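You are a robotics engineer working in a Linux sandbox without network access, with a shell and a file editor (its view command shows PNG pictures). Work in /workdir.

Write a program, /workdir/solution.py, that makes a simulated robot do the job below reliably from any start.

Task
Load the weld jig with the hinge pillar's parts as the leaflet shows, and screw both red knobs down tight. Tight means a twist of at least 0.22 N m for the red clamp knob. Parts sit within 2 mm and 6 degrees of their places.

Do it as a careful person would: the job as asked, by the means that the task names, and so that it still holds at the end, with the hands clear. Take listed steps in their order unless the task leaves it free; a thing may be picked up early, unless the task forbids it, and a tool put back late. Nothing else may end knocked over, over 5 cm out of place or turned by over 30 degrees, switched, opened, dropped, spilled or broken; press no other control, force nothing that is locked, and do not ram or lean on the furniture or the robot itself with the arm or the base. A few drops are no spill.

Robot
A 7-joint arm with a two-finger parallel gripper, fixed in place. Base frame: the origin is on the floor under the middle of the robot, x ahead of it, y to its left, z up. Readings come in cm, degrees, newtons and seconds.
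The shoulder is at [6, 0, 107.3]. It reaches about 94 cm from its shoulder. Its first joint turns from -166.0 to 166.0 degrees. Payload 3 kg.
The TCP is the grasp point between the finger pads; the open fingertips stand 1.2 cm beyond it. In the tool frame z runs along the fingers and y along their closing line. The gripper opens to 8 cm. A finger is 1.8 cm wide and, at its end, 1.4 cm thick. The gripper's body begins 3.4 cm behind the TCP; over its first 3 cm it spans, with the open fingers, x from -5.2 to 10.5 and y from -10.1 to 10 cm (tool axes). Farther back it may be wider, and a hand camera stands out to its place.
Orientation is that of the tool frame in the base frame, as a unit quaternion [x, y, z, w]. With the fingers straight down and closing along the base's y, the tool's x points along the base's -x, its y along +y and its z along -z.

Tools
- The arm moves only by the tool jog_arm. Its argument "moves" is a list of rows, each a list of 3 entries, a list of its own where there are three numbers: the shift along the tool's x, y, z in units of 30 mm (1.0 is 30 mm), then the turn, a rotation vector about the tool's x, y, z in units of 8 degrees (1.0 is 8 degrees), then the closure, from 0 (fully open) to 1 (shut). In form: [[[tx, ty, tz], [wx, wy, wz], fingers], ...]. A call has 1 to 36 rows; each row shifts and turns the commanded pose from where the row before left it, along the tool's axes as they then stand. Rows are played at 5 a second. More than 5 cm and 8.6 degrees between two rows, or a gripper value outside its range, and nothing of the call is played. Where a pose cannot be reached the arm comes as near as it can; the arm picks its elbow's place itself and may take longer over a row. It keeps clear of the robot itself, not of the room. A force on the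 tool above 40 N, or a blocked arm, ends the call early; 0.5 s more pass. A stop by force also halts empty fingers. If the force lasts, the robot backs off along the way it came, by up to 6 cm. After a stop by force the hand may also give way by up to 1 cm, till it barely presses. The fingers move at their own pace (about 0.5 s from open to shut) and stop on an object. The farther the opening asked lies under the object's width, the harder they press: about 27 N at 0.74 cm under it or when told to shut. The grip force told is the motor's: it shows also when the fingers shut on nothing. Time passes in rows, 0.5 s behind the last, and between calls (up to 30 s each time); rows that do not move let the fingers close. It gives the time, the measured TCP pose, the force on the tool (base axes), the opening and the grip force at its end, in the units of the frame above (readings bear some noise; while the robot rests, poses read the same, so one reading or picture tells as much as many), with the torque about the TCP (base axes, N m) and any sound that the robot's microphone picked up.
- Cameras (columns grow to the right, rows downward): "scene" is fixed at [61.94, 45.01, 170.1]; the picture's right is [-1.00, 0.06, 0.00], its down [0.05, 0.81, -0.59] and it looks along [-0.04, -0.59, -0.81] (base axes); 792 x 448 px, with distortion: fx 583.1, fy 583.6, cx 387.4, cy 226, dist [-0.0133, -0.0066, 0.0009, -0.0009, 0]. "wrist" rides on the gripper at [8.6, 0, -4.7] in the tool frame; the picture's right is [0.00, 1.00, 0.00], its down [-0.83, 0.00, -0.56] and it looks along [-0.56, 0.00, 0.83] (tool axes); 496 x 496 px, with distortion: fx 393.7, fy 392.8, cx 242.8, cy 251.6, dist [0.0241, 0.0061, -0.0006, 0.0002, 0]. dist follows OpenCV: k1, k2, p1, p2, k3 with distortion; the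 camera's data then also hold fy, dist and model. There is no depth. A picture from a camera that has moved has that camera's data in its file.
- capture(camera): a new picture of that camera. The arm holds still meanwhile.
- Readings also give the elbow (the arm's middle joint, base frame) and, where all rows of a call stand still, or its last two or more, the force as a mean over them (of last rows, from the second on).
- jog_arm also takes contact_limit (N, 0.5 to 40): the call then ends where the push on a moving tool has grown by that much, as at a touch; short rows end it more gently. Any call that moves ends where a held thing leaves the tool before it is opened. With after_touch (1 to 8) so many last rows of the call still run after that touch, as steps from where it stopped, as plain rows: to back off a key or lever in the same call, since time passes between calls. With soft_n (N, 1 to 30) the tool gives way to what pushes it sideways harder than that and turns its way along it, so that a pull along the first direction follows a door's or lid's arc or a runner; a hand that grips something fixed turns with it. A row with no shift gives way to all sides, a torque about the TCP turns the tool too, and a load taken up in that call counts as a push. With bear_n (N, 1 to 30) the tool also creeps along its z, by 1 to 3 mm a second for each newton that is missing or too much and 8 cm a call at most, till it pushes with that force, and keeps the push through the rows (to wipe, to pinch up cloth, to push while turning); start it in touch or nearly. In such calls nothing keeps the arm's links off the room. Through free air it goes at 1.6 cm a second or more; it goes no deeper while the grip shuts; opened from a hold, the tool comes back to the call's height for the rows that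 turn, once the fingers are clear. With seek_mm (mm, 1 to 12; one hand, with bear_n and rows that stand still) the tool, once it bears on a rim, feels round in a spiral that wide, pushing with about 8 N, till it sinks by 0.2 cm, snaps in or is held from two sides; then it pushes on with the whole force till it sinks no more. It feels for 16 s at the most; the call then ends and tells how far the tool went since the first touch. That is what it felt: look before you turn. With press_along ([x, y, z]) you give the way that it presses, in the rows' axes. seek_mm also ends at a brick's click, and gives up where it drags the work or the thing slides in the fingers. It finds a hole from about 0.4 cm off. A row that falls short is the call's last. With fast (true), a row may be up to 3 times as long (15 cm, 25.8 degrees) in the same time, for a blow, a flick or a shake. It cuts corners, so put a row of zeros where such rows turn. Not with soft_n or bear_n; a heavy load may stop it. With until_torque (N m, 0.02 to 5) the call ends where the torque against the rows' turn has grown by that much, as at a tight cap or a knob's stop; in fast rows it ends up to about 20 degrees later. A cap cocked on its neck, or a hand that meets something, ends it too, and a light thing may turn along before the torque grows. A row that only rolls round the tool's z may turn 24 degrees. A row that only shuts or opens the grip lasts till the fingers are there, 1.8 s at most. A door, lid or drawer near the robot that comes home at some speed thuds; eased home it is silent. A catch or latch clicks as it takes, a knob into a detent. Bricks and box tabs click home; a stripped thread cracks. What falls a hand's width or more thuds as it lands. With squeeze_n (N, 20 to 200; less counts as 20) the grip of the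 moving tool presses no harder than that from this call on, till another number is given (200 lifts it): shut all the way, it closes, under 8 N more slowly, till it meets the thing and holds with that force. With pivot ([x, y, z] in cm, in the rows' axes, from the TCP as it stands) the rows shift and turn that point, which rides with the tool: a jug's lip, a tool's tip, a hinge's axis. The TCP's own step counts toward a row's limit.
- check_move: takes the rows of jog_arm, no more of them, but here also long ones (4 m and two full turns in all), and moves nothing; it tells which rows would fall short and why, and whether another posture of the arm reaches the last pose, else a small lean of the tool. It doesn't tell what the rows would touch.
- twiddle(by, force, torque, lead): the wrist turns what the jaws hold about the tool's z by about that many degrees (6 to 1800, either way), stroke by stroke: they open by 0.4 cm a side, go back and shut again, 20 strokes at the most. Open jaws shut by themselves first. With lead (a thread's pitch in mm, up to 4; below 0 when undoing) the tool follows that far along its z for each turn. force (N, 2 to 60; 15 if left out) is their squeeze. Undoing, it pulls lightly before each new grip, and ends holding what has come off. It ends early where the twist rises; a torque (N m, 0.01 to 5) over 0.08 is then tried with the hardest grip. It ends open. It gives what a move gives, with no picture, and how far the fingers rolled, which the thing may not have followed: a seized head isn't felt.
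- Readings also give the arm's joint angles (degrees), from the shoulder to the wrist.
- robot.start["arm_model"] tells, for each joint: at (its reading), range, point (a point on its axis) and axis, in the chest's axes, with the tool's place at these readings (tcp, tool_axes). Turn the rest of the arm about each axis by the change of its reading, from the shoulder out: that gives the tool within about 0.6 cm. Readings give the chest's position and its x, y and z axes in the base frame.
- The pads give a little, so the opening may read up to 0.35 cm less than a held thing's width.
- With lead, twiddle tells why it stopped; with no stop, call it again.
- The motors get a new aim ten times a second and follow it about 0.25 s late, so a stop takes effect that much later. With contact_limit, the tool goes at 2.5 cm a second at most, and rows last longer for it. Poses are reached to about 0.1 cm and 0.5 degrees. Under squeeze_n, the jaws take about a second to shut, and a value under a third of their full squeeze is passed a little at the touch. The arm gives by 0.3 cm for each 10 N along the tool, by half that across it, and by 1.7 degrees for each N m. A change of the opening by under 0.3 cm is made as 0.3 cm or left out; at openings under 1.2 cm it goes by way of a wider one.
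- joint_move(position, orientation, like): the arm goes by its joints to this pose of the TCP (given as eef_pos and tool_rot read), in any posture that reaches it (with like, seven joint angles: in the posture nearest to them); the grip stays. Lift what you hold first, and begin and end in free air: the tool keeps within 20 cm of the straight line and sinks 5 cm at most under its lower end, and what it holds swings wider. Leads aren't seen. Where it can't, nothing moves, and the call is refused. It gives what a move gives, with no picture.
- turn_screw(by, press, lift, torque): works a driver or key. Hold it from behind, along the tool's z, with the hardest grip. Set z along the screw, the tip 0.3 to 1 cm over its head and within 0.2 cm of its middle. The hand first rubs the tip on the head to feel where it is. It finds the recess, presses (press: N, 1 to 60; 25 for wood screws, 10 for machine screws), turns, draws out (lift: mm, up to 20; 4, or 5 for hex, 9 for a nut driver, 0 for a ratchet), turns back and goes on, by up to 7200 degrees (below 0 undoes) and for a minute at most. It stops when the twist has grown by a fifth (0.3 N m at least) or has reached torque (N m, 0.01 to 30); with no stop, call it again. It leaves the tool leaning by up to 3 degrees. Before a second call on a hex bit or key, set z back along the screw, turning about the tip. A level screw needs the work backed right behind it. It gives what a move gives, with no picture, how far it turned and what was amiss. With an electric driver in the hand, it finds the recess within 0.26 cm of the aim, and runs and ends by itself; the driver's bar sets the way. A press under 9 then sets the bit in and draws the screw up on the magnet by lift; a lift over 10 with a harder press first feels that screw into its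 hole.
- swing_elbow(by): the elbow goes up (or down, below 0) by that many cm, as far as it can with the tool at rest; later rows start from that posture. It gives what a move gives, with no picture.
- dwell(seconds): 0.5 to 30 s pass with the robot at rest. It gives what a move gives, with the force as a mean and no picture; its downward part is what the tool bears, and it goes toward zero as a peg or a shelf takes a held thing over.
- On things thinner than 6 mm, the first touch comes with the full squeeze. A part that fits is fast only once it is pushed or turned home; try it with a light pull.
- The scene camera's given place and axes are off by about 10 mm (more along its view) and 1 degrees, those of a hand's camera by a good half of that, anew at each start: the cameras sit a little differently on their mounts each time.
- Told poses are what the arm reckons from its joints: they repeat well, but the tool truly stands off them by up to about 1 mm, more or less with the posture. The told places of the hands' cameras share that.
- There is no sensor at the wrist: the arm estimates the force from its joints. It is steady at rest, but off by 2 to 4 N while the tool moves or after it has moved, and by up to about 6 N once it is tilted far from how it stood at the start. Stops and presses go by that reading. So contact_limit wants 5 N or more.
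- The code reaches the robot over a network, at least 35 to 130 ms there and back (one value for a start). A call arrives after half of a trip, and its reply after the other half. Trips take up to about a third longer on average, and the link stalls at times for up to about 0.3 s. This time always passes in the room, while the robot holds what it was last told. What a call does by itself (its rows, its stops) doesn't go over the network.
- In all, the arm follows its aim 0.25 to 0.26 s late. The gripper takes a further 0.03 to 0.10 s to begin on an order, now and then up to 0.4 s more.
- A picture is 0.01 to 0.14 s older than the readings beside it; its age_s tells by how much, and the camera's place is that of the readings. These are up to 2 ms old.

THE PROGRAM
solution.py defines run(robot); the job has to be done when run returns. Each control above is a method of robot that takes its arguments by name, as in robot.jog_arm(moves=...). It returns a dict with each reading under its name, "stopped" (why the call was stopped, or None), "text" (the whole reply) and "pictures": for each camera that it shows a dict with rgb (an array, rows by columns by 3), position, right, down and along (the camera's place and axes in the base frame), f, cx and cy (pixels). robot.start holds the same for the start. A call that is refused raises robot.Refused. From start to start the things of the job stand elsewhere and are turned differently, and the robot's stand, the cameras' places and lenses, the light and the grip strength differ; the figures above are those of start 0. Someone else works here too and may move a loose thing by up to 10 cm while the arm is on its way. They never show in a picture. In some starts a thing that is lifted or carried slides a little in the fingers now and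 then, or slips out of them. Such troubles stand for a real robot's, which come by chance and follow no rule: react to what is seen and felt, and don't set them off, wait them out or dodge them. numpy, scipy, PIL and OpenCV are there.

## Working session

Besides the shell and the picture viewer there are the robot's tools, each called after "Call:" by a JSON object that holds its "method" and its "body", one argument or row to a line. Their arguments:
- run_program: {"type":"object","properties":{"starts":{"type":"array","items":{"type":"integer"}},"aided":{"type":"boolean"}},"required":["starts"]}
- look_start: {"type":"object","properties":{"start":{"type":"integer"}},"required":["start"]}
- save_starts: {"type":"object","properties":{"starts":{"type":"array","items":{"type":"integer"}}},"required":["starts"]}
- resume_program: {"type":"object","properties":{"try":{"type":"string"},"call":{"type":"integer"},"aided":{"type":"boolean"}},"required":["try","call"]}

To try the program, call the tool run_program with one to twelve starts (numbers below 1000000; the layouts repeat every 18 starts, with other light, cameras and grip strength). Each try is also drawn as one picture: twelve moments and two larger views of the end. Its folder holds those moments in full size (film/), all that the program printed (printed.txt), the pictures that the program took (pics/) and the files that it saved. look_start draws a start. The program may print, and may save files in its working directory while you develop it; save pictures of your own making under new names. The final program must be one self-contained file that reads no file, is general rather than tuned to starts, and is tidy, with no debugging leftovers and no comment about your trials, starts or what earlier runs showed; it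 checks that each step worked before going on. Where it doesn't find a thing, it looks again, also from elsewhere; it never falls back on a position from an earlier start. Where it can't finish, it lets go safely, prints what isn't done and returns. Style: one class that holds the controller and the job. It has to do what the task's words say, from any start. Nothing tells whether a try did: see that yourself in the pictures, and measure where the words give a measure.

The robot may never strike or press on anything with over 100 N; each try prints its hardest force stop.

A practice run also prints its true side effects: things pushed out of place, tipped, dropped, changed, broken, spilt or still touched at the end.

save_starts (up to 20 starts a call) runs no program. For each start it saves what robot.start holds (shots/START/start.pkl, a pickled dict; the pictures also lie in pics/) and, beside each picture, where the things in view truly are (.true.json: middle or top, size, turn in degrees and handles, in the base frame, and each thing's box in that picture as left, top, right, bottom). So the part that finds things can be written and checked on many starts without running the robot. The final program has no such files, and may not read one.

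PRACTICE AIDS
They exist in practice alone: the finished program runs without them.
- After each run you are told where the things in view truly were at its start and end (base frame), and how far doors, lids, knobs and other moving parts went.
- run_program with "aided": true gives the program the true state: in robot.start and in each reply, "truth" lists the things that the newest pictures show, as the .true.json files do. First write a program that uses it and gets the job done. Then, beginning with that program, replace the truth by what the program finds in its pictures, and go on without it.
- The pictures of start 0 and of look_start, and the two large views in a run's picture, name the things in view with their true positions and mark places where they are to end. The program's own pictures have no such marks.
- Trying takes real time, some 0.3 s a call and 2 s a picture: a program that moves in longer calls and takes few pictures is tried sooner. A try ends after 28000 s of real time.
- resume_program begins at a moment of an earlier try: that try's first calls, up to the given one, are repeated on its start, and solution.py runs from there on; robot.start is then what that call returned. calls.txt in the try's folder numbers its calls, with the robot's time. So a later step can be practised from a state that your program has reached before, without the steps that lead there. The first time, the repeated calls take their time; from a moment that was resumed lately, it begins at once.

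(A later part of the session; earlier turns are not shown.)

```bash
cd /workdir && ls && wc -l src/*.py dev/*.py && cat src/a_head.py src/b_motion.py
```

```text
__pycache__
base.py
build.sh
c1.py
core.py
dev
geo.py
lg.sh
lv.py
m1.py
m2.py
m3.py
m4.py
m5.py
meas.py
mont.py
pics
runs
rv.py
shots
solution.py
src
start0
t_all.py
t_det.py
t_far.py
t_hold.py
t_plan.py
t_zoom.py
tmp
  217 src/a_head.py
  209 src/b_motion.py
  201 src/c_vision.py
  194 src/d_find.py
  102 src/e_plan.py
  225 src/f_job.py
    3 dev/full.py
   75 dev/hooks.py
   20 dev/knob.py
   25 dev/servo.py
    8 dev/t1.py
 1279 total
"""Loads the hinge pillar's parts into the weld jig and screws both clamp knobs tight.

The wrist camera is calibrated on the jig, and every part is found by fitting the edges
of its model to the pictures: on the bench, in the fingers and on its seat.
Lengths are in cm and angles in degrees; a pose is a 4 x 4 matrix in the base frame.
"""
from itertools import combinations, product
from types import SimpleNamespace

import cv2
import numpy as np
from numpy.linalg import inv, norm
from scipy.spatial.transform import Rotation

UP = np.array([0.0, 0.0, 1.0])


def frame(position=(0, 0, 0), turn=(0, 0, 0)):
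    """Pose, or stack of poses, from positions and rotation vectors."""
    position, turn = np.broadcast_arrays(np.asarray(position, float), np.asarray(turn, float))
    pose = np.zeros(position.shape[:-1] + (4, 4))
    matrices = Rotation.from_rotvec(turn.reshape(-1, 3).copy(), degrees=True).as_matrix()
    pose[..., :3, :3] = matrices.reshape(position.shape + (3,))
    pose[..., :3, 3] = position
    pose[..., 3, 3] = 1
    return pose


def spin(angle):
    """Turn, or stack of turns, about z."""
    return frame(turn=np.multiply.outer(angle, UP))


def raised(pose, height):
    return frame(np.multiply.outer(height, UP)) @ pose


def carry(pose, points):
    """Points given in a pose's frame, seen from its parent frame."""
    return points @ np.swapaxes(pose[..., :3, :3], -1, -2) + pose[..., None, :3, 3]


def turn_of(pose):
    return Rotation.from_matrix(pose[..., :3, :3]).as_rotvec(degrees=True)


def unit(vectors):
    return vectors / (norm(vectors, axis=-1, keepdims=True) + 1e-12)


def dot(first, second):
    return np.sum(first * second, axis=-1)


def bearing(vectors):
    return np.degrees(np.arctan2(vectors[..., 1], vectors[..., 0]))


def steps(limit, step):
    """Multiples of step from -limit to limit."""
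    count = int(limit / step + 1e-6)
    return np.arange(-count, count + 1) * step


def grid(*axes):
    return np.stack(np.meshgrid(*axes, indexing="ij"), -1).reshape(-1, len(axes)).astype(float)


def circle(x, y, radius, z, count):
    angle = np.arange(count) * 2 * np.pi / count
    return np.c_[x + radius * np.cos(angle), y + radius * np.sin(angle), np.full(count, z)]


def paired(*boxes):
    """The boxes and their mirror images across y = 0."""
    return [*boxes, *((x0, x1, -y1, -y0, z0, z1) for x0, x1, y0, y1, z0, z1 in boxes)]


def hat(length, crown, brim, height, sheet, flipped=False):
    """Boxes of a sheet bent to a hat section that runs along x."""
    top, foot = (height - sheet, height), (0, sheet)
    if flipped:
        top, foot = foot, top
    return [(-length, length, -crown, crown, *top),
            *paired((-length, length, crown - sheet, crown, 0, height),
                    (-length, length, crown - sheet, brim, *foot))]


def solid(boxes=(), rods=(), rings=(), spacing=0.35, mesh=0.4, **traits):
    """Model made of boxes (x0, x1, y0, y1, z0, z1), upright rods (x, y, r, z0, z1) and visible
    circles (x, y, r, z). It holds points on its sharp edges, on its surface and in its body."""
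    boxes = np.reshape(boxes, (-1, 3, 2)).astype(float)
    edges, tangents, surface, body, corners = [], [], [], [], []
    for box in boxes:
        for axis, (low, high) in enumerate(box):
            count = int(np.ceil((high - low) / spacing))
            lines = list(box)
            lines[axis] = low + (high - low) * (np.arange(count) + 0.5) / count
            points = grid(*lines)
            surface.append(points)
            if high - low > 0.45:
                touched = np.all(np.abs(points[:, None] - boxes.mean(2)) < np.ptp(boxes, axis=2) / 2 + 0.01, axis=2)
                edges.append(points[touched.sum(1) == 1])
                tangents.append(np.tile(np.eye(3)[axis], (len(edges[-1]), 1)))
        surface.append(grid(*(np.arange(low + 0.3, high, mesh) if high - low > 0.5 else [high]
                              for low, high in box[:2]), box[2, 1:]))
        body.append(grid(*(low + (high - low) * np.array([0.15, 0.5, 0.85] if high - low > 2.5 else [0.5])
                           for low, high in box)))
        corners.append(grid(*box))
    for x, y, radius, low, high in rods:
        surface += [circle(x, y, radius, z, int(8 + 10 * radius)) for z in np.append(np.arange(high, low, -0.5), low)]
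        body.append(circle(x, y, 0.78 * radius, high, 8))
        corners.append(np.vstack([circle(x, y, radius, z, 16) for z in (low, high)]))
    for x, y, radius, z in rings:
        edges.append(circle(x, y, radius, z, int(np.clip(45 * radius, 10, 48))))
        tangents.append(unit(np.cross(UP, edges[-1] - (x, y, z))))
        surface.append(circle(x, y, radius, z, 8))
    hull = np.vstack(corners)
    bounds = np.c_[hull.min(0), hull.max(0)]
    return SimpleNamespace(boxes=boxes, rods=np.reshape(rods, (-1, 5)), edges=np.vstack(edges),
                           tangents=np.vstack(tangents), surface=np.vstack(surface), body=np.vstack(body),
                           corners=corners, hull=hull, bounds=bounds, middle=bounds.mean(1),
                           radius=norm(hull - bounds.mean(1), axis=1).max(), **traits)


# The jig's frame lies on the bench under its middle, x along it and y away from the robot.
STUDS = [(-5.8, 0), (5.8, 0)]
MIDDLE_PINS = [(-1.6, 0), (1.6, 0)]
OUTER_PINS = list(product((-10.6, 10.6), (-1.6, 1.6)))

MODELS = {
    "jig": solid(
        boxes=[(-17.46, 17.46, -6.95, 6.95, 0, 0.98)] + [(x - half, x + half, -3, 3, 0.98, 2.2) for x, half in
                                              ((0, 2.6), (-5.8, 1.2), (5.8, 1.2), (-10.6, 1.8), (10.6, 1.8))],
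        rods=[(*at, 0.4, 2.2, top) for places, top in ((STUDS, 8.78), (MIDDLE_PINS, 3.2), (OUTER_PINS, 3.8))
              for at in places],
        rings=[(*at, radius, top) for places, radius, top in
               ((STUDS, 0.3, 8.88), (MIDDLE_PINS, 0.18, 3.6), (OUTER_PINS, 0.18, 4.2)) for at in places],
        mesh=1.2),
    "leaflet": solid(boxes=[(-21, 21, 0, 0.05, 0, 29.7)], spacing=0.6, mesh=1.2),
    "channel": solid(
        boxes=hat(14.5, 3.75, 5.2, 2.95, 0.15, flipped=True),
        rings=[(*at, 0.47, z) for at in STUDS + MIDDLE_PINS + OUTER_PINS for z in (0, 0.15)],
        mesh=1.2, colour="grey", folds=2),
    "hinge plate": solid(
        boxes=[(-2.6, 3.1, -3.1, 3.1, 0, 0.3), (2.8, 3.1, -3.1, 3.1, 0, 2.2)],
        rings=[(0, y, 0.47, z) for y in (-1.6, 1.6) for z in (0, 0.3)],
        colour="grey", folds=1),
    "nut": solid(
        rods=[(0, 0, 0.8, 0.22, 1.25), (0, 0, 1.1, 0, 0.22)],
        rings=[(0, 0, 0.8, 1.25), (0, 0, 0.45, 1.25), (0, 0, 1.1, 0.22), (0, 0, 1.1, 0), (0, 0, 0.45, 0)],
        colour="yellow", folds=24),
    "bulkhead": solid(
        boxes=[(-1.2, 1.5, -3.4, 3.4, 0, 0.2), (1.3, 1.5, -3.4, 3.4, 0, 2.6)],
        rings=[(0, 0, 0.47, z) for z in (0, 0.2)],
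        colour="brown", folds=1),
    "tube": solid(
        rods=[(0, 0, 0.9, 0, 4.2)],
        rings=[(0, 0, radius, z) for radius in (0.88, 0.55) for z in (0, 4.2)],
        colour="grey", folds=24),
    "closing plate": solid(
        boxes=hat(7.8, 2.08, 5.2, 1.55, 0.15), rods=[(0, 0, 0.4, 1.55, 2.2)],
        rings=[(*at, 0.47, z) for at in STUDS for z in (1.4, 1.55)] + [(0, 0, 0.18, 2.55)],
        mesh=0.8, colour="grey", folds=2),
    "saddle": solid(
        boxes=hat(1.7, 2.35, 4.2, 1.6, 0.18), rings=[(0, 0, 0.47, z) for z in (1.42, 1.6)],
        colour="grey", folds=2),
    "bridge": solid(
        boxes=[(-1.1, 1.1, -5, 5, 1.5, 2.6), *paired((-1.1, 1.1, 2.3, 5, 0, 1.5))],
        rings=[(0, 0, 0.55, 2.6), (0, 0, 0.55, 1.5)],
        colour="yellow", folds=2),
    "knob": solid(
        rods=[(0, 0, 1.7, 1.1, 2.2), (0, 0, 0.9, 0, 1.1)],
        rings=[(0, 0, 1.7, 1.1), (0, 0, 1.7, 2.2), (0, 0, 1.5, 2.4), (0, 0, 0.9, 0)],
        colour="red", folds=24),
}

# The leaflet's steps in their order: each kind of part with its seats (x, y, z, turn) on the jig.
SEATS = {
    "channel": [(0, 0, 2.2, 0)],
    "hinge plate": [(10.6, 0, 2.35, 0), (-10.6, 0, 2.35, 180)],
    "nut": [(*at, 2.65, 0) for at in OUTER_PINS],
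    "bulkhead": [(1.6, 0, 2.35, 0), (-1.6, 0, 2.35, 180)],
    "tube": [(*at, 2.35, 0) for at in STUDS],
    "closing plate": [(0, 0, 5.15, 0)],
    "saddle": [(0, 0, 5.3, 0)],
    "bridge": [(*at, 5.3, 0) for at in STUDS],
    "knob": [(*at, 7.9, 0) for at in STUDS],
}

# Height over its seat at which a part meets the tips of its pins.
ENTRY = {"channel": 6.7, "hinge plate": 1.85, "nut": 1.55, "bulkhead": 1.25, "tube": 6.55,
         "closing plate": 2.35, "saddle": 1.4, "bridge": 2.1, "knob": 1.0}

# Twists in N m to ask of a knob, call by call; the lower ones serve a grip that slips at the higher.
KNOB_TORQUES = [0.32] * 4 + [0.28, 0.25]

# Faces to grip: the axis to close along, their middle, half length and half height, and the opening on them.
# The channel is too wide for the fingers, so they are spread inside it.
GRIPS = {
    "channel": [("y", (0, 0, 2.25), 0.6, 0.7, 4.6)],
    "hinge plate": [("x", (2.95, 0, 1.3), 3.1, 0.9, 0.3)],
    "nut": [("y", (0, 0, 0.72), 0.25, 0.5, 1.6)],
    "bulkhead": [("x", (1.4, 0, 1.45), 3.4, 1.15, 0.2)],
    "tube": [("y", (0, 0, 2.1), 0.25, 2.1, 1.8)],
    "closing plate": [("y", (0, 0, 0.85), 4, 0.6, 4.16)],
    "saddle": [("y", (0, 0, 0.9), 1.7, 0.6, 4.7)],
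    "bridge": [("x", (0, 0, 2.05), 5, 0.55, 2.2)],
    "knob": [("y", (0, 0, 1.65), 0.25, 0.55, 3.4)],
}

# The hand's half at y > 0 as boxes in the tool frame; a finger's y counts from its pad.
FINGER = np.reshape([(-0.9, 0.9, 0, 1.35, -0.55, 1.2), (-0.95, 0.95, 0, 1.7, -1.05, -0.55),
                     (-1.0, 1.0, 0, 2.0, -1.4, -1.05), (-1.05, 1.05, 0, 2.65, -3.4, -1.4)], (-1, 3, 2))
PALM = np.reshape([(-2.05, 2.05, -1, 10.1, -5.2, -3.4), (-2.7, 2.7, -1, 10.3, -10, -5.2),
                   (-5.25, -2, -1, 1.6, -7.6, -4.1), (7.2, 11.4, -1, 1.4, -7.7, -3.8),
                   (2, 9, -1, 1.4, -10, -5.8), (-6, 6, -1, 6, -32, -9.5)], (-1, 3, 2))


class JigLoader:
    """Moves the arm, reads the wrist camera and loads the jig step by step."""

    def __init__(self, robot):
        self.robot = robot
        self.state = robot.start
        self.bias = np.zeros(3)     # offset of the tool's readings from the camera's
        self.shoulder = np.add(robot.start["chest position"], robot.start["arm_model"]["point"][1])
        self.camera = inv(self.tool) @ self.told_eye(robot.start["pictures"]["wrist"])
        self.mount = np.eye(4)      # correction of the camera's told place
        self.bench = 74.0           # height of the bench top, refined on the jig
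        self.opening = 8.0          # the opening asked of the fingers
        self.things = []            # all that has been found, each with its kind and pose
        self.aim = self.tool        # the pose asked of the tool
        self.lost = None            # where a part was last known before it went missing
        self.dice = np.random.default_rng(0)
        self.jig = None
        self.held = None
        self.grasp = None

    # ---------------------------------------------------------------- arm

    @property
    def tool(self):
        return frame(self.state["eef_pos"] + self.bias, Rotation.from_quat(self.state["tool_rot"]).as_rotvec(degrees=True))

    def unfold(self, poses):
        """Tool poses as position, heading of the camera's side from the arm's direction, and tilt."""
        axis = np.cross(-UP, poses[..., :3, 2])
        tilt = unit(axis) * np.degrees(np.arccos(np.clip(-poses[..., 2, 2:3], -1, 1)))
        heading = bearing((frame(turn=-tilt) @ poses)[..., :3, 0]) - bearing(poses[..., :3, 3] - self.shoulder)
        return np.concatenate([poses[..., :3, 3], (heading[..., None] - 45) % 360 + 45, tilt[..., :2]], -1)

    def fold(self, values):
        heading = values[..., 3] + bearing(values[..., :3] - self.shoulder)
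        tilt = np.concatenate([values[..., 4:], 0 * values[..., :1]], -1)
        return frame(values[..., :3], tilt) @ spin(heading) @ frame(turn=(180, 0, 0))

    def strain(self, poses):
        """Cost of the arm's posture at tool poses, elbow up; infinite where they are out of reach."""
        upper, fore = 32.66, 39.28
        along, side = poses[..., :3, 2], poses[..., :3, 0]
        flange = poses[..., :3, 3] - 20.7 * along - self.shoulder
        forearm = unit(flange * (1, 1, 0))
        for _ in range(8):
            offset = unit(forearm - dot(forearm, along)[..., None] * along)
            wrist = flange - 8.8 * offset
            span = norm(wrist, axis=-1)
            bend = np.arccos(np.clip((span ** 2 + fore ** 2 - upper ** 2) / (2 * span * fore), -1, 1))
            slope = (np.arcsin(wrist[..., 2] / span) - bend - np.radians(12.1))[..., None]
            forearm = unit(wrist * (1, 1, 0)) * np.cos(slope) + UP * np.sin(slope)
        roll = np.degrees(np.arctan2(dot(np.cross(side, offset), along), -dot(offset, side)))
        heading = self.unfold(poses)[..., 3]
        roll = 180 - heading + (roll + heading) % 360 - 180
        spare_roll = np.minimum(164 - np.abs(roll + 45), 175 - np.abs(heading - 225))
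        spare_span = upper + fore - span
        flexed = np.degrees(np.arccos(np.clip(dot(forearm, along), -1, 1)))
        possible = (spare_span > 0.25) & (span > 27) & (spare_roll > 17) & (flexed > 10) & (offset[..., 2] > -0.8)
        cost = np.maximum(0, 2.5 - spare_span) * 0.6 + np.maximum(0, 40 - spare_roll) * 0.02
        return np.where(possible, cost + np.maximum(0, 25 - flexed) * 0.03, np.inf)

    def rows(self, path):
        """Rows of jog_arm that lead on through the poses of a path."""
        moves = inv(np.concatenate([self.aim[None], path[:-1]])) @ path
        return [[(move[:3, 3] / 3).tolist(), (turn_of(move) / 8).tolist(), 1 - self.opening / 8] for move in moves]

    def line(self, start, goal, step=4.0):
        """Poses on the straight way from start to goal, a row apart."""
        turn = turn_of(inv(start) @ goal)
        shift = goal[:3, 3] - start[:3, 3]
        count = int(max(1, np.ceil(norm(shift) / step), np.ceil(norm(turn) / min(7.5, 3 * step))))
        share = np.arange(1, count + 1)[:, None] / count
        return frame(share * shift) @ start @ frame(turn=share * turn)

    def follow(self, path, **limits):
        """Plays a path; returns why it was stopped, or None. Of the tool's miss at the end, only
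        what goes beyond the joints' friction is taken as an error of the pose asked."""
        rows = self.rows(path)
        for first in range(0, len(rows), 36):
            self.state = self.robot.jog_arm(moves=rows[first:first + 36], **limits)
            if self.state["stopped"]:
                self.aim = self.tool
                return self.state["stopped"]
        miss = inv(path[-1]) @ self.tool
        shift, turn = miss[:3, 3], turn_of(miss)
        self.aim = path[-1] @ frame(shift - 0.6 * np.clip(shift, -0.06, 0.06), turn - 0.6 * np.clip(turn, -0.35, 0.35))
        return None

    def glide(self, goal, step=2.0, **limits):
        return self.follow(self.line(self.aim, goal, step), **limits)

    def rise(self, height, step=0.8):
        self.glide(raised(self.aim, height), step)

    def feel(self, goal, step=0.45, limit=7):
        """Moves slowly to a pose; tells whether it got there without a touch."""
        return not self.glide(goal, step, contact_limit=limit)

    def set_fingers(self, opening):
        self.opening = opening
        self.state = self.robot.jog_arm(moves=[[[0, 0, 0], [0, 0, 0], 1 - opening / 8]])

    # ---------------------------------------------------------------- room to move

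    def obstacles(self, without=None):
        """Points on the surfaces of all known things."""
        clouds = [carry(thing.pose, MODELS[thing.kind].surface) for thing in self.things
                  if thing is not without and thing is not self.held]
        clouds += [carry(thing.pose @ frame((0, -1.2, -0.5)), MODELS[thing.kind].surface)
                   for thing in self.things if thing.kind == "leaflet"]
        return np.vstack([np.zeros((0, 3)), *clouds])

    @staticmethod
    def hand(*openings):
        """Boxes of the hand's half, with the finger swept through the openings."""
        finger = FINGER.copy()
        finger[:, 1] += (min(openings) / 2, max(openings) / 2)
        return np.concatenate([finger, PALM])

    @staticmethod
    def distances(poses, boxes, points):
        """Distance, axis by axis, of each point from boxes that are mirrored across y = 0, at each pose."""
        local = np.moveaxis((points - poses[..., None, :3, 3]) @ poses[..., :3, :3], -1, 0).astype(np.float32)
        local[1] = np.abs(local[1])
        least = np.full(local.shape[1:], np.inf, np.float32)
        for middle, half in zip(boxes.mean(2).tolist(), (np.ptp(boxes, axis=2) / 2).tolist()):
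            apart = [np.abs(local[axis] - middle[axis]) - half[axis] for axis in range(3)]
            least = np.minimum(least, np.maximum(np.maximum(apart[0], apart[1]), apart[2]))
        return least

    def distance(self, poses, boxes, points):
        return self.distances(poses, boxes, points).min(initial=np.inf)

    def headroom(self, poses, boxes):
        """Height of the mirrored boxes' lowest corner over the bench."""
        upward = poses[..., 2, :3].copy()
        upward[..., 1] = -np.abs(upward[..., 1])
        lowest = (upward[..., None, :, None] * boxes).min(-1).sum(-1).min(-1)
        return poses[..., 2, 3] + lowest - self.bench

    def loads(self, poses):
        """The hand and what it holds at these tool poses, each as its poses and boxes."""
        loads = [(poses, self.hand(self.state["finger_gap"]))]
        if self.held:
            loads.append((poses @ self.grasp.part, MODELS[self.held.kind].bounds[None]))
        return loads

    def route(self, goal):
        """Path up, across and down to a goal that keeps the hand and its load clear of all things."""
        start, end = self.unfold(self.aim), self.unfold(goal)
        step = 2.0 if self.held and self.held.kind == "channel" else 3.5
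        count = int(max(norm(end[:3] - start[:3]) / step, norm(end[3:] - start[3:]) / (2 * step))) + 2
        share = (1 - np.cos(np.linspace(0, np.pi, count + 2)))[:, None] / 4 + np.linspace(0, 0.5, count + 2)[:, None]
        straight = start + share * (end - start)
        inward = unit((self.shoulder - straight[:, :3]) * (1, 1, 0)) * np.sin(np.pi * share)
        cloud = self.obstacles()
        cloud = cloud[cloud[:, 2] > self.bench + 3.5]
        for height, bulge in sorted(product(np.arange(6, 46, 2), (0, 6, 12)), key=sum):
            values = straight.copy()
            values[:, :3] += bulge * inward
            values[:, 2] = np.maximum(values[:, 2], self.bench + height)
            across = self.fold(values)
            if np.isfinite(self.strain(across[3:-2])).all() and all(
                    self.headroom(poses, boxes).min() > 5.2 and self.distance(poses, boxes, cloud) > 1.3
                    for poses, boxes in self.loads(across)):
                corners = [self.aim, *across, goal]
                return np.concatenate([self.line(*leg, 1.3 * step) for leg in zip(corners, corners[1:])])
        return None

    def travel(self, goal):
        """Goes to a pose through free air; tells whether the tool got there."""
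        for _ in range(3):
            path = self.route(goal)
            if path is None:
                return False
            if self.follow(path):
                if self.held and not self.check_hold():
                    return False
                self.rise(3)
            elif self.near(self.tool, goal, 1.2, 3):
                return True
        return False

    @staticmethod
    def near(pose, other, distance, angle):
        offset = inv(other) @ pose
        return norm(offset[:3, 3]) < distance and norm(turn_of(offset)) < angle

    def viewpoints(self, target, distance, slants=(0, 15, 30, 45), headings=range(90, 361, 30)):
        """Tool poses from which the camera looks at a point, the steepest and nearest first."""
        turn, slant = grid(headings, slants).T
        lean = np.degrees(np.arccos(self.camera[2, 2]))
        poses = spin(turn + bearing(target - self.shoulder)) @ frame(turn=(180, 0, 0))
        poses = poses @ frame(turn=np.outer(lean - slant, (0, 1, 0)))
        eyes = poses @ self.camera
        poses = frame(target - distance * eyes[:, :3, 2] - eyes[:, :3, 3]) @ poses
        cost = self.strain(poses) + slant / 30 + np.abs(self.unfold(poses) - self.unfold(self.tool))[:, 3] / 200
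        cloud, hand = self.obstacles(), self.hand(0, 8)
        return [poses[i] for i in np.argsort(cost) if np.isfinite(cost[i])
                and self.headroom(poses[i], hand) > 6 and self.distance(poses[i], hand, cloud) > 2]

    def look_at(self, target, distance, **choice):
        """Takes a picture of a point from the best place that can be reached, or returns None."""
        for pose in self.viewpoints(np.asarray(target, float), distance, **choice)[:3]:
            if self.travel(pose):
                return self.look()
        return None
```

```bash
cd /workdir && cat src/c_vision.py src/d_find.py
```

```text
    # ---------------------------------------------------------------- pictures

    @staticmethod
    def told_eye(picture):
        axes = Rotation.from_matrix(np.c_[picture["right"], picture["down"], picture["along"]])
        return frame(picture["position"], axes.as_rotvec(degrees=True))

    def look(self):
        """Takes a wrist picture and derives its tints and its field of edge directions."""
        picture = self.robot.capture(camera="wrist")["pictures"]["wrist"]
        lens = np.array([[picture["f"], 0, picture["cx"]], [0, picture["fy"], picture["cy"]], [0, 0, 1.0]])
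        rgb = np.asarray(picture["rgb"], np.float32)
        maps = cv2.initUndistortRectifyMap(lens, np.array(picture["dist"], float), None, lens,
                                           rgb.shape[1::-1], cv2.CV_32FC1)
        image = cv2.GaussianBlur(cv2.remap(rgb, *maps, cv2.INTER_CUBIC, borderMode=cv2.BORDER_REPLICATE), (0, 0), 0.6)
        smooth = np.maximum(cv2.GaussianBlur(image, (0, 0), 0.8), 0)
        across, down = (cv2.Sobel(smooth, -1, *order, scale=1 / 8) for order in ((1, 0), (0, 1)))
        power = dot(across, across) + dot(down, down)
        floor = 5 * np.median(power) + (0.012 * smooth.mean(2)) ** 2 + 0.3
        field = (dot(across, across) - dot(down, down) + 2j * dot(across, down)) / (power + floor)
        levels = np.log(smooth + 8)
        eye = self.told_eye(picture)
        if self.held:
            self.held.pose = eye @ inv(self.camera) @ self.grasp.part
        return SimpleNamespace(image=image, field=field.astype(np.complex64), lens=lens, eye=eye,
                               tool=eye @ inv(self.camera), reading=self.tool, gap=self.state["finger_gap"], light=smooth.mean(2), blurred={},
                               red=levels[..., 0] - levels[..., 1], blue=levels[..., 2] - levels[..., 1])

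    def project(self, view, points, pose=np.eye(4)):
        local = carry(inv(view.eye @ self.mount) @ pose, points)
        return local[..., :2] / np.maximum(local[..., 2:], 0.5) * np.diag(view.lens)[:2] + view.lens[:2, 2]

    def back_project(self, view, pixels, height):
        """Points at a height that show at these pixels."""
        eye = view.eye @ self.mount
        rays = np.c_[pixels, np.ones(len(pixels))] @ inv(view.lens).T @ eye[:3, :3].T
        return eye[:3, 3] + rays * (height - eye[2, 3]) / np.minimum(rays[:, 2:], -0.05)

    @staticmethod
    def sample(layer, pixels):
        """Values of a picture's layer at pixels; zero outside the picture."""
        index = np.rint(pixels).astype(int)
        column, row = np.clip(index[..., 0], 0, layer.shape[1] - 1), np.clip(index[..., 1], 0, layer.shape[0] - 1)
        return layer[row, column] * ((column == index[..., 0]) & (row == index[..., 1]))

    @staticmethod
    def screened(points, eye, boxes, rods=(), margin=-0.012):
        """Which points lie behind boxes or rods, as seen from the eye."""
        ray = eye - points
        ray[np.abs(ray) < 1e-9] = 1e-9
        cuts = ((boxes + (-margin, margin))[None] - points[:, None, :, None]) / ray[:, None, :, None]
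        enter, leave = np.minimum(cuts[..., 0], cuts[..., 1]).max(2), np.maximum(cuts[..., 0], cuts[..., 1]).min(2)
        hidden = ((leave > enter) & (leave > 0) & (enter < 1)).any(1)
        for x, y, radius, low, high in rods:
            offset, square = points[:, :2] - (x, y), dot(ray[:, :2], ray[:, :2])
            nearest = -dot(offset, ray[:, :2]) / square
            chord = np.sqrt(np.maximum(nearest ** 2 - (dot(offset, offset) - (radius + margin) ** 2) / square, 0))
            ends = np.sort((np.array([low - margin, high + margin]) - points[:, 2:]) / ray[:, 2:])
            enter, leave = np.maximum(nearest - chord, ends[:, 0]), np.minimum(nearest + chord, ends[:, 1])
            hidden |= (leave > enter) & (leave > 0)
        return hidden

    def finger_boxes(self, view):
        boxes = self.hand(view.gap)[:len(FINGER)].reshape(-1, 6)
        return np.reshape(paired(*boxes), (-1, 3, 2))

    def outline(self, view, thing, pose):
        """Points and tangents on the edges of a thing that a picture would show at this pose."""
        model, eye = MODELS[thing.kind], (view.eye @ self.mount)[None, :3, 3]
        own_eye = carry(inv(pose), eye)[0]
        points, tangents = [model.edges], [model.tangents]
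        for x, y, radius, low, high in model.rods:
            toward = own_eye[:2] - (x, y)
            heights = np.arange(low + 0.12, high - 0.2, 0.2)
            for side in (-1, 1):
                angle = np.radians(bearing(toward)) + side * np.arccos(min(1, radius / norm(toward)))
                points.append(grid([x + radius * np.cos(angle)], [y + radius * np.sin(angle)], heights))
                tangents.append(np.tile(UP, (len(heights), 1)))
        points, tangents = np.vstack(points), np.vstack(tangents)
        pixels = self.project(view, points, pose)
        shown = np.all((pixels > 4) & (pixels < np.array(view.light.shape[::-1]) - 5), axis=1)
        shown &= ~self.screened(points, own_eye, model.boxes, model.rods)
        points, tangents = points[shown], tangents[shown]
        shown = ~self.screened(carry(inv(view.tool) @ pose, points), carry(inv(view.tool), eye)[0],
                               self.finger_boxes(view), margin=0.08)
        middle = carry(pose, model.middle[None])[0]
        for other in self.things:
            screen = MODELS[other.kind]
            offset, sight = carry(other.pose, screen.middle[None])[0] - middle, unit(eye[0] - middle)
            if other is not thing and norm(np.cross(offset, sight)) < screen.radius + model.radius:
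                shown &= ~self.screened(carry(inv(other.pose) @ pose, points), carry(inv(other.pose), eye)[0],
                                        screen.boxes, screen.rods, margin=-0.06)
        return points[shown], tangents[shown]

    def normals(self, view, points, tangents, pose):
        pixels = self.project(view, points, pose)
        along = unit(self.project(view, points + 0.01 * tangents, pose) - pixels)
        return pixels, along[..., ::-1] * (-1, 1)

    def agreement(self, field, pixels, normals):
        """From 1 where a clear edge with that normal runs through a pixel, to -1 where it runs across."""
        return (self.sample(field, pixels) * (normals[..., 0] - 1j * normals[..., 1]) ** 2).real

    def match(self, view, thing, pose, reach):
        """Looks for the picture's edge within reach pixels of each point of a thing's outline."""
        points, tangents = self.outline(view, thing, pose)
        if len(points) < 12:
            return None
        pixels, normals = self.normals(view, points, tangents, pose)
        offsets = steps(reach + 1.5, 0.5)
        profile = 0
        for side in (-1, 0, 1):
            spots = ((pixels + side * normals[:, ::-1] * (1, -1))[:, None] + offsets[:, None] * normals[:, None])
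            profile = profile + cv2.remap(view.image, spots.astype(np.float32), None, cv2.INTER_CUBIC,
                                          borderMode=cv2.BORDER_REPLICATE)
        slope = norm(profile[:, 3:] - profile[:, :-3], axis=2)
        offsets = (offsets[3:] + offsets[:-3]) / 2
        peaks = (slope[:, 1:-1] >= slope[:, :-2]) & (slope[:, 1:-1] > slope[:, 2:])
        merit = peaks * np.sqrt(slope[:, 1:-1]) * np.exp(-0.5 * (offsets[1:-1] / (0.8 * reach)) ** 2)
        best = merit.argmax(1) + 1
        before, at, after = (slope[np.arange(len(best)), best + shift] for shift in (-1, 0, 1))
        miss = offsets[best] + np.clip(0.25 * (before - after) / np.minimum(before - 2 * at + after, -1e-6), -0.5, 0.5)
        found = pixels + miss[:, None] * normals
        weight = np.maximum(self.agreement(view.field, found, normals), 0) * peaks.any(1)
        return SimpleNamespace(view=view, points=points, normals=normals, found=found, weight=weight, miss=miss)

    def solve(self, matches, pose, prior, basis, spread, scale, calibrate=False):
        """Pose that best explains matched edges and lies near the prior one. Its spread is given
        along and about the axes of a basis. On request the camera's mount is solved for as well."""
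        spread = np.r_[spread[:3], np.radians(spread[3:]), [1, 1, 1, 0.02, 0.02, 0.02] if calibrate else [0] * 6]
        stiffness = 1 / np.maximum(spread, 1e-6) ** 2
        for _ in range(3):
            drift = [inv(basis) @ pose @ inv(prior) @ basis, self.mount if calibrate else np.eye(4)]
            drift = np.concatenate([np.r_[move[:3, 3], np.radians(turn_of(move))] for move in drift])
            hessian, gradient = np.diag(stiffness), stiffness * drift
            for seen in matches:
                eye = seen.view.eye @ self.mount
                local = carry(inv(eye) @ pose, seen.points)
                error = dot(self.project(seen.view, seen.points, pose) - seen.found, seen.normals)
                pull = seen.normals * np.diag(seen.view.lens)[:2] / local[:, 2:]
                pull = np.c_[pull, -dot(pull, local[:, :2]) / local[:, 2]]
                based = pull @ (inv(eye) @ basis)[:3, :3]
                rates = np.c_[based, np.cross(carry(inv(basis) @ pose, seen.points), based),
                              -pull, -np.cross(local, pull)]
                weight = seen.weight ** 2 / (scale ** 2 + error ** 2) / 6
                hessian += rates.T @ (rates * weight[:, None])
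                gradient += rates.T @ (weight * error)
            change = -np.linalg.solve(hessian, gradient)
            pose = basis @ frame(change[:3], np.degrees(change[3:6])) @ inv(basis) @ pose
            if calibrate:
                self.mount = self.mount @ frame(change[6:9], np.degrees(change[9:]))
        return pose

    def fit(self, views, thing, pose, spread, basis=None, prior=None, reaches=(6, 4, 3, 2), calibrate=False):
        """Draws a thing's outline onto the pictures' edges. Returns its pose and the share that fits."""
        basis = frame(pose[:3, 3]) if basis is None else basis
        prior = pose if prior is None else prior
        for reach in (*reaches, None):
            matches = [seen for view in views if (seen := self.match(view, thing, pose, reach or 2))]
            if not matches:
                return pose, 0.0
            if reach:
                pose = self.solve(matches, pose, prior, basis, spread, 0.25 * reach, calibrate)
        fits = np.concatenate([seen.weight * np.exp(-0.5 * seen.miss ** 2) for seen in matches])
        return pose, float(fits.sum() / max(len(fits), 30))

    def scan(self, view, thing, typical, poses, blur):
        """Rough scores of many poses that all show the same edges as a typical one."""
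        points, tangents = self.outline(view, thing, typical)
        if len(points) < 12:
            return np.zeros(len(poses))
        chosen = np.linspace(0, len(points) - 1, min(len(points), 120)).astype(int)
        if blur not in view.blurred:
            view.blurred[blur] = sum(part * cv2.GaussianBlur(layer.copy(), (0, 0), blur) for part, layer in
                                     ((1, view.field.real), (1j, view.field.imag)))
        normals = self.normals(view, points[chosen], tangents[chosen], typical)[1]
        return self.agreement(view.blurred[blur], self.project(view, points[chosen], poses), normals).mean(1)

    @staticmethod
    def distinct(model, poses, scores, count, apart):
        """The best poses that lie apart from each other."""
        marks, chosen = carry(poses, grid(*model.bounds)), []
        free = np.isfinite(scores)
        while free.any() and len(chosen) < count:
            chosen.append(np.where(free, scores, -np.inf).argmax())
            free &= norm(marks - marks[chosen[-1]], axis=2).max(1) > apart
        return poses[chosen]

    def locate(self, view, thing, pose, spread, basis=None, step=0.15):
        """Finds a thing near a pose, up to twice its spread away. Returns its pose and the share that fits."""
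        model = MODELS[thing.kind]
        basis = frame(pose[:3, 3]) if basis is None else basis
        turn_step = np.degrees(1.5 * step / model.radius)
        ranges = [steps(2 * limit, size) for limit, size in zip(spread, [step] * 3 + [turn_step] * 3)]
        widest = np.argsort([-len(values) for values in ranges])[:3]
        moves = grid(*(values if axis in widest else [0] for axis, values in enumerate(ranges)))
        poses = basis @ frame(moves[:, :3], moves[:, 3:]) @ inv(basis) @ pose
        scores = self.scan(view, thing, pose, poses, 2.0) - 0.004 * np.sum((moves / np.maximum(spread, 1e-6)) ** 2, 1)
        starts = [pose, *self.distinct(model, poses, scores, 3, 2 * step)]
        return max((self.fit([view], thing, start, spread, basis, pose) for start in starts), key=lambda fit: fit[1])

    # ---------------------------------------------------------------- finding things

    def spot_jig(self, view):
        """Pose of the jig in a picture, from its two copper blocks, or None."""
        warm = cv2.morphologyEx((view.red - view.blue > 0.3).astype(np.uint8), cv2.MORPH_OPEN, np.ones((3, 3)))
        blocks = []
        for contour in cv2.findContours(warm, cv2.RETR_EXTERNAL, cv2.CHAIN_APPROX_SIMPLE)[0]:
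            rim = self.back_project(view, contour[:, 0], self.bench + 2)[:, :2].astype(np.float32)
            middle, sides, _ = cv2.minAreaRect(rim)
            if 2.5 < min(sides) < 6 and 4.5 < max(sides) < 8.5:
                blocks.append(np.array([*middle, self.bench]))
        fits = []
        for first, second in combinations(blocks, 2):
            if abs(norm(first - second) - 21.2) < 2.5:
                middle = (first + second) / 2
                along = (first - second) * np.sign(np.cross(first - second, middle - self.shoulder)[2])
                pose = frame(middle, bearing(along) * UP)
                fits.append(self.locate(view, SimpleNamespace(kind="jig"), pose, (0.6, 0.6, 1, 1, 1, 2), step=0.3))
        pose, share = max(fits, key=lambda fit: fit[1], default=(None, 0))
        return pose if share > 0.4 else None

    def find_jig(self):
        """Looks over the bench from high up until the jig shows."""
        for radius, direction in product((55, 70, 40), (10, 45, -25, 80, -60)):
            place = self.shoulder * (1, 1, 0) + carry(spin(direction), np.array([[radius, 0, self.bench]]))[0]
            view = self.look_at(place, 55, slants=(15, 25), headings=[180])
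            pose = self.spot_jig(view) if view else None
            if pose is not None:
                self.jig = SimpleNamespace(kind="jig", seat=None,
                                           pose=frame((*pose[:2, 3], self.bench), bearing(pose[:3, 0]) * UP))
                self.things.append(self.jig)
                return True
        return False

    def on_jig(self, x, y, z=0.0):
        return carry(self.jig.pose, np.array([[x, y, z]], float))[0]

    def calibrate(self):
        """Looks at the jig from several sides and solves for its pose and the camera's mount."""
        views, matches = [], []
        for x, distance, slant, heading in ((0, 30, 0, 180), (8, 22, 40, 180), (5, 23, 30, 100),
                                            (-8, 20, 10, 180), (-5, 23, 30, 260), (0, 26, 15, 340)):
            view = self.look_at(self.on_jig(x, 0, 2), distance, slants=[slant], headings=[heading, heading - 15])
            if view:
                pose, share = self.locate(view, self.jig, self.jig.pose, (0.8, 0.8, 0.6, 1, 1, 1), step=0.25)
                if share > 0.35:
                    views.append(view)
                    matches.append(self.match(view, self.jig, pose, 2))
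        if len(views) < 4:
            return False
        pose, spread = self.jig.pose, (2, 2, 0.5, 0, 0, 3)
        for scale in (10, 3, 1):
            pose = self.solve(matches, pose, self.jig.pose, frame(pose[:3, 3]), spread, scale, calibrate=True)
        self.jig.pose, share = self.fit(views, self.jig, pose, spread, reaches=(3, 2, 2), calibrate=True)
        self.bench = self.jig.pose[2, 3]
        eyes, readings = np.array([view.eye for view in views]), np.array([view.reading for view in views])
        rates = np.vstack([np.c_[reading[:3, :3], np.eye(3)] for reading in readings] + [np.c_[np.zeros((3, 3)), 0.3 * np.eye(3)]])
        offsets = np.linalg.lstsq(rates, np.r_[(eyes - readings)[:, :3, 3].ravel(), 0, 0, 0], rcond=None)[0]
        turn = Rotation.from_matrix((inv(readings) @ eyes)[:, :3, :3]).mean().as_rotvec(degrees=True)
        self.camera, self.bias = frame(offsets[:3], turn), self.bias + offsets[3:]
        self.aim = self.tool
        around = self.project(views[0], grid(steps(16, 0.5), (-8.5, -8, 8, 8.5), [0]), self.jig.pose)
        self.tint = [np.median(self.sample(layer, around)) for layer in (views[0].red, views[0].blue)]
        return share > 0.4

    def find_leaflet(self):
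        """Finds the leaflet that stands behind the jig, to keep clear of it."""
        leaflet = SimpleNamespace(kind="leaflet", seat=None)
        for distance, slants in ((58, (30, 40)), (66, (20, 45))):
            view = self.look_at(self.on_jig(0, 26, 8), distance, slants=slants, headings=[180])
            if view:
                foot = self.jig.pose @ frame((0, 22, 0.9))
                leaflet.pose, share = self.locate(view, leaflet, foot @ frame(turn=(-30, 0, 0)),
                                                  (6, 5, 0.3, 2, 0, 7), foot, step=0.5)
                if share > 0.45:
                    self.things.append(leaflet)
                    return

    def mask(self, view, colour):
        """Pixels that have a colour, judged against the bench's tint."""
        red, blue = view.red - self.tint[0], view.blue - self.tint[1]
        return {"bench": (red < 0.12) & (np.abs(blue) < 0.12),
                "grey": (red + blue > 0.16) & (red > 0.06) & (red < 0.36),
                "brown": (red > 0.24) & (red < 0.7) & (blue > -0.2) & (blue < 0.14),
                "yellow": (red > 0.08) & (blue < -0.12),
                "red": (red > 0.45) & (blue > -0.12)}[colour].astype(np.uint8)

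    def unexplained(self, view):
        """Pixels over the bench that show neither the fingers nor a known thing."""
        green = cv2.morphologyEx(self.mask(view, "bench"), cv2.MORPH_OPEN, np.ones((9, 9)))
        area = np.zeros_like(green)
        if green.any():
            cv2.fillConvexPoly(area, cv2.convexHull(cv2.findNonZero(green)), 1)
        area = cv2.dilate(area, np.ones((41, 41)))
        shapes = [(view.tool, grid(*box)) for box in self.finger_boxes(view)]
        shapes += [(thing.pose, corners) for thing in self.things for corners in MODELS[thing.kind].corners]
        for pose, corners in shapes:
            if carry(inv(view.eye) @ pose, corners)[:, 2].min() > 1:
                outline = cv2.convexHull(np.rint(self.project(view, corners, pose)).astype(np.int32))
                cv2.fillConvexPoly(area, outline, 0)
                cv2.polylines(area, [outline], True, 0, 3)
        return area

    def detect(self, view, kind, rests=(np.eye(4),)):
        """Adds the parts of a kind that lie on the bench in a picture, in one of the given attitudes."""
        model, probe = MODELS[kind], SimpleNamespace(kind=kind)
        mask = cv2.morphologyEx(self.mask(view, model.colour) & self.unexplained(view), cv2.MORPH_OPEN, np.ones((2, 2)))
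        scale = view.lens[0, 0] / (view.eye[2, 3] - self.bench)
        step = 0.15 + 0.03 * model.radius
        tips = model.body[(model.body @ grid((-1, 1), (-1, 1), [1]).T).argmax(0)]
        filled = cv2.morphologyEx(mask, cv2.MORPH_CLOSE, np.ones((int(1.4 * scale),) * 2))
        _, labels, boxes, _ = cv2.connectedComponentsWithStats(cv2.dilate(filled, np.ones((3, 3))))
        for label, (left, top, width, height, area) in enumerate(boxes[1:], 1):
            if area < 0.2 * scale ** 2 * np.prod(np.sort(np.ptp(model.bounds, axis=1))[:2]):
                continue
            pixels = grid(np.arange(left, left + width, step * scale), np.arange(top, top + height, step * scale))
            pixels = pixels[self.sample(labels, pixels) == label]
            poses, scores = [np.zeros((0, 4, 4))], [np.zeros(0)]
            for rest in rests:
                mark = model.body.mean(0)
                marks = self.back_project(view, pixels, self.bench + carry(rest, mark[None])[0, 2])
                period = 360 / model.folds if rest[2, 2] ** 2 > 0.99 else 360
                for turn in spin(np.arange(0, period, max(15 * (period == 15), np.degrees(1.5 * step / model.radius)))):
                    attitude = turn @ rest
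                    trials = np.tile(attitude, (len(marks), 1, 1))
                    trials[:, :3, 3] += marks - carry(attitude, mark[None])
                    trials = trials[self.sample(mask, self.project(view, tips, trials)).sum(1) >= len(tips) - 1]
                    cover = self.sample(mask, self.project(view, model.body, trials)).mean(1)
                    trials, cover = trials[cover > 0.7], cover[cover > 0.7]
                    if len(trials):
                        poses.append(trials)
                        scores.append(self.scan(view, probe, trials[len(trials) // 2], trials, 1.5) + 0.3 * cover)
            poses, scores = np.concatenate(poses), np.concatenate(scores)
            scores[scores < 0.45] = -np.inf
            fits = [self.fit([view], probe, pose, (0.5, 0.5, 0, 0, 0, 8), reaches=(4, 3, 2))
                    for pose in self.distinct(model, poses, scores, 4, 3 * step)]
            for pose, share in sorted(fits, key=lambda fit: -fit[1]):
                if share > 0.5 and not self.occupied(kind, pose):
                    self.things.append(SimpleNamespace(kind=kind, pose=pose, share=share, seat=None, failures=0))

    def occupied(self, kind, pose):
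        """Whether a part at this pose would overlap a known thing."""
        model = MODELS[kind]
        return any(self.distance(pose, model.bounds[None], carry(other.pose, MODELS[other.kind].body.mean(0)[None])) < 0
                   for other in self.things if other is not self.held)

    def loose(self, kind):
        return [thing for thing in self.things if thing.kind == kind and thing.seat is None]

    def detect_all(self, views):
        for kind in sorted(SEATS, key=lambda kind: -np.prod(np.ptp(MODELS[kind].bounds, axis=1)[:2])):
            for view in views:
                self.detect(view, kind)

    def survey(self, places, distance=44):
        """Looks at places on the bench and adds the parts that show."""
        views = [self.look_at(place, distance, slants=(10, 25, 40)) for place in places]
        self.detect_all([view for view in views if view])

    def missing(self, kind):
        return sum(thing.kind == kind for thing in self.things) < len(SEATS[kind])

    def forget(self, thing):
        self.things = [other for other in self.things if other is not thing]
        self.lost = np.array([*thing.pose[:2, 3], self.bench])

    def search(self, kind):
        """Looks for a missing part: where it went missing, round about there, then all over the bench."""
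        places = [self.on_jig(x, y) for x, y in product((-12, 12, -35, 35, -56, 56), (-10, 14))]
        if self.lost is not None:
            places.sort(key=lambda place: norm(place - self.lost))
            places = [self.lost, *(self.lost + circle(0, 0, 12, 0, 4)), *places]
        self.lost = None
        for place in places:
            if self.missing(kind):
                self.survey([place], 38)

    def free_spot(self, radius):
        """A place well within reach where a picture shows bare bench, or None."""
        spots = carry(self.jig.pose, grid(steps(44, 2), steps(14, 2), [0]))
        spots = spots[np.abs(norm((spots - self.shoulder)[:, :2], axis=1) - 56) < 14]
        room = norm(spots[:, None, :2] - self.obstacles()[::5, :2], axis=2).min(1) - radius
        merit = np.minimum(room, 9) - 0.1 * norm(spots - self.jig.pose[:3, 3], axis=1)
        disc = np.vstack([circle(0, 0, ring, 0, 40) for ring in np.arange(0.5, radius + 3, 0.5)])
        for _ in range(4):
            looked_at = spots[merit.argmax()]
            view = self.look_at(looked_at, 38, slants=(10, 25, 40))
            if view:
                bare = self.sample(self.mask(view, "bench"), self.project(view, spots[:, None] + disc)).mean(1) > 0.99
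                if (bare & (room > 2)).any():
                    return spots[np.where(bare & (room > 2), merit, -np.inf).argmax()]
            merit[norm(spots - looked_at, axis=1) < 12] -= 100
        return None
```

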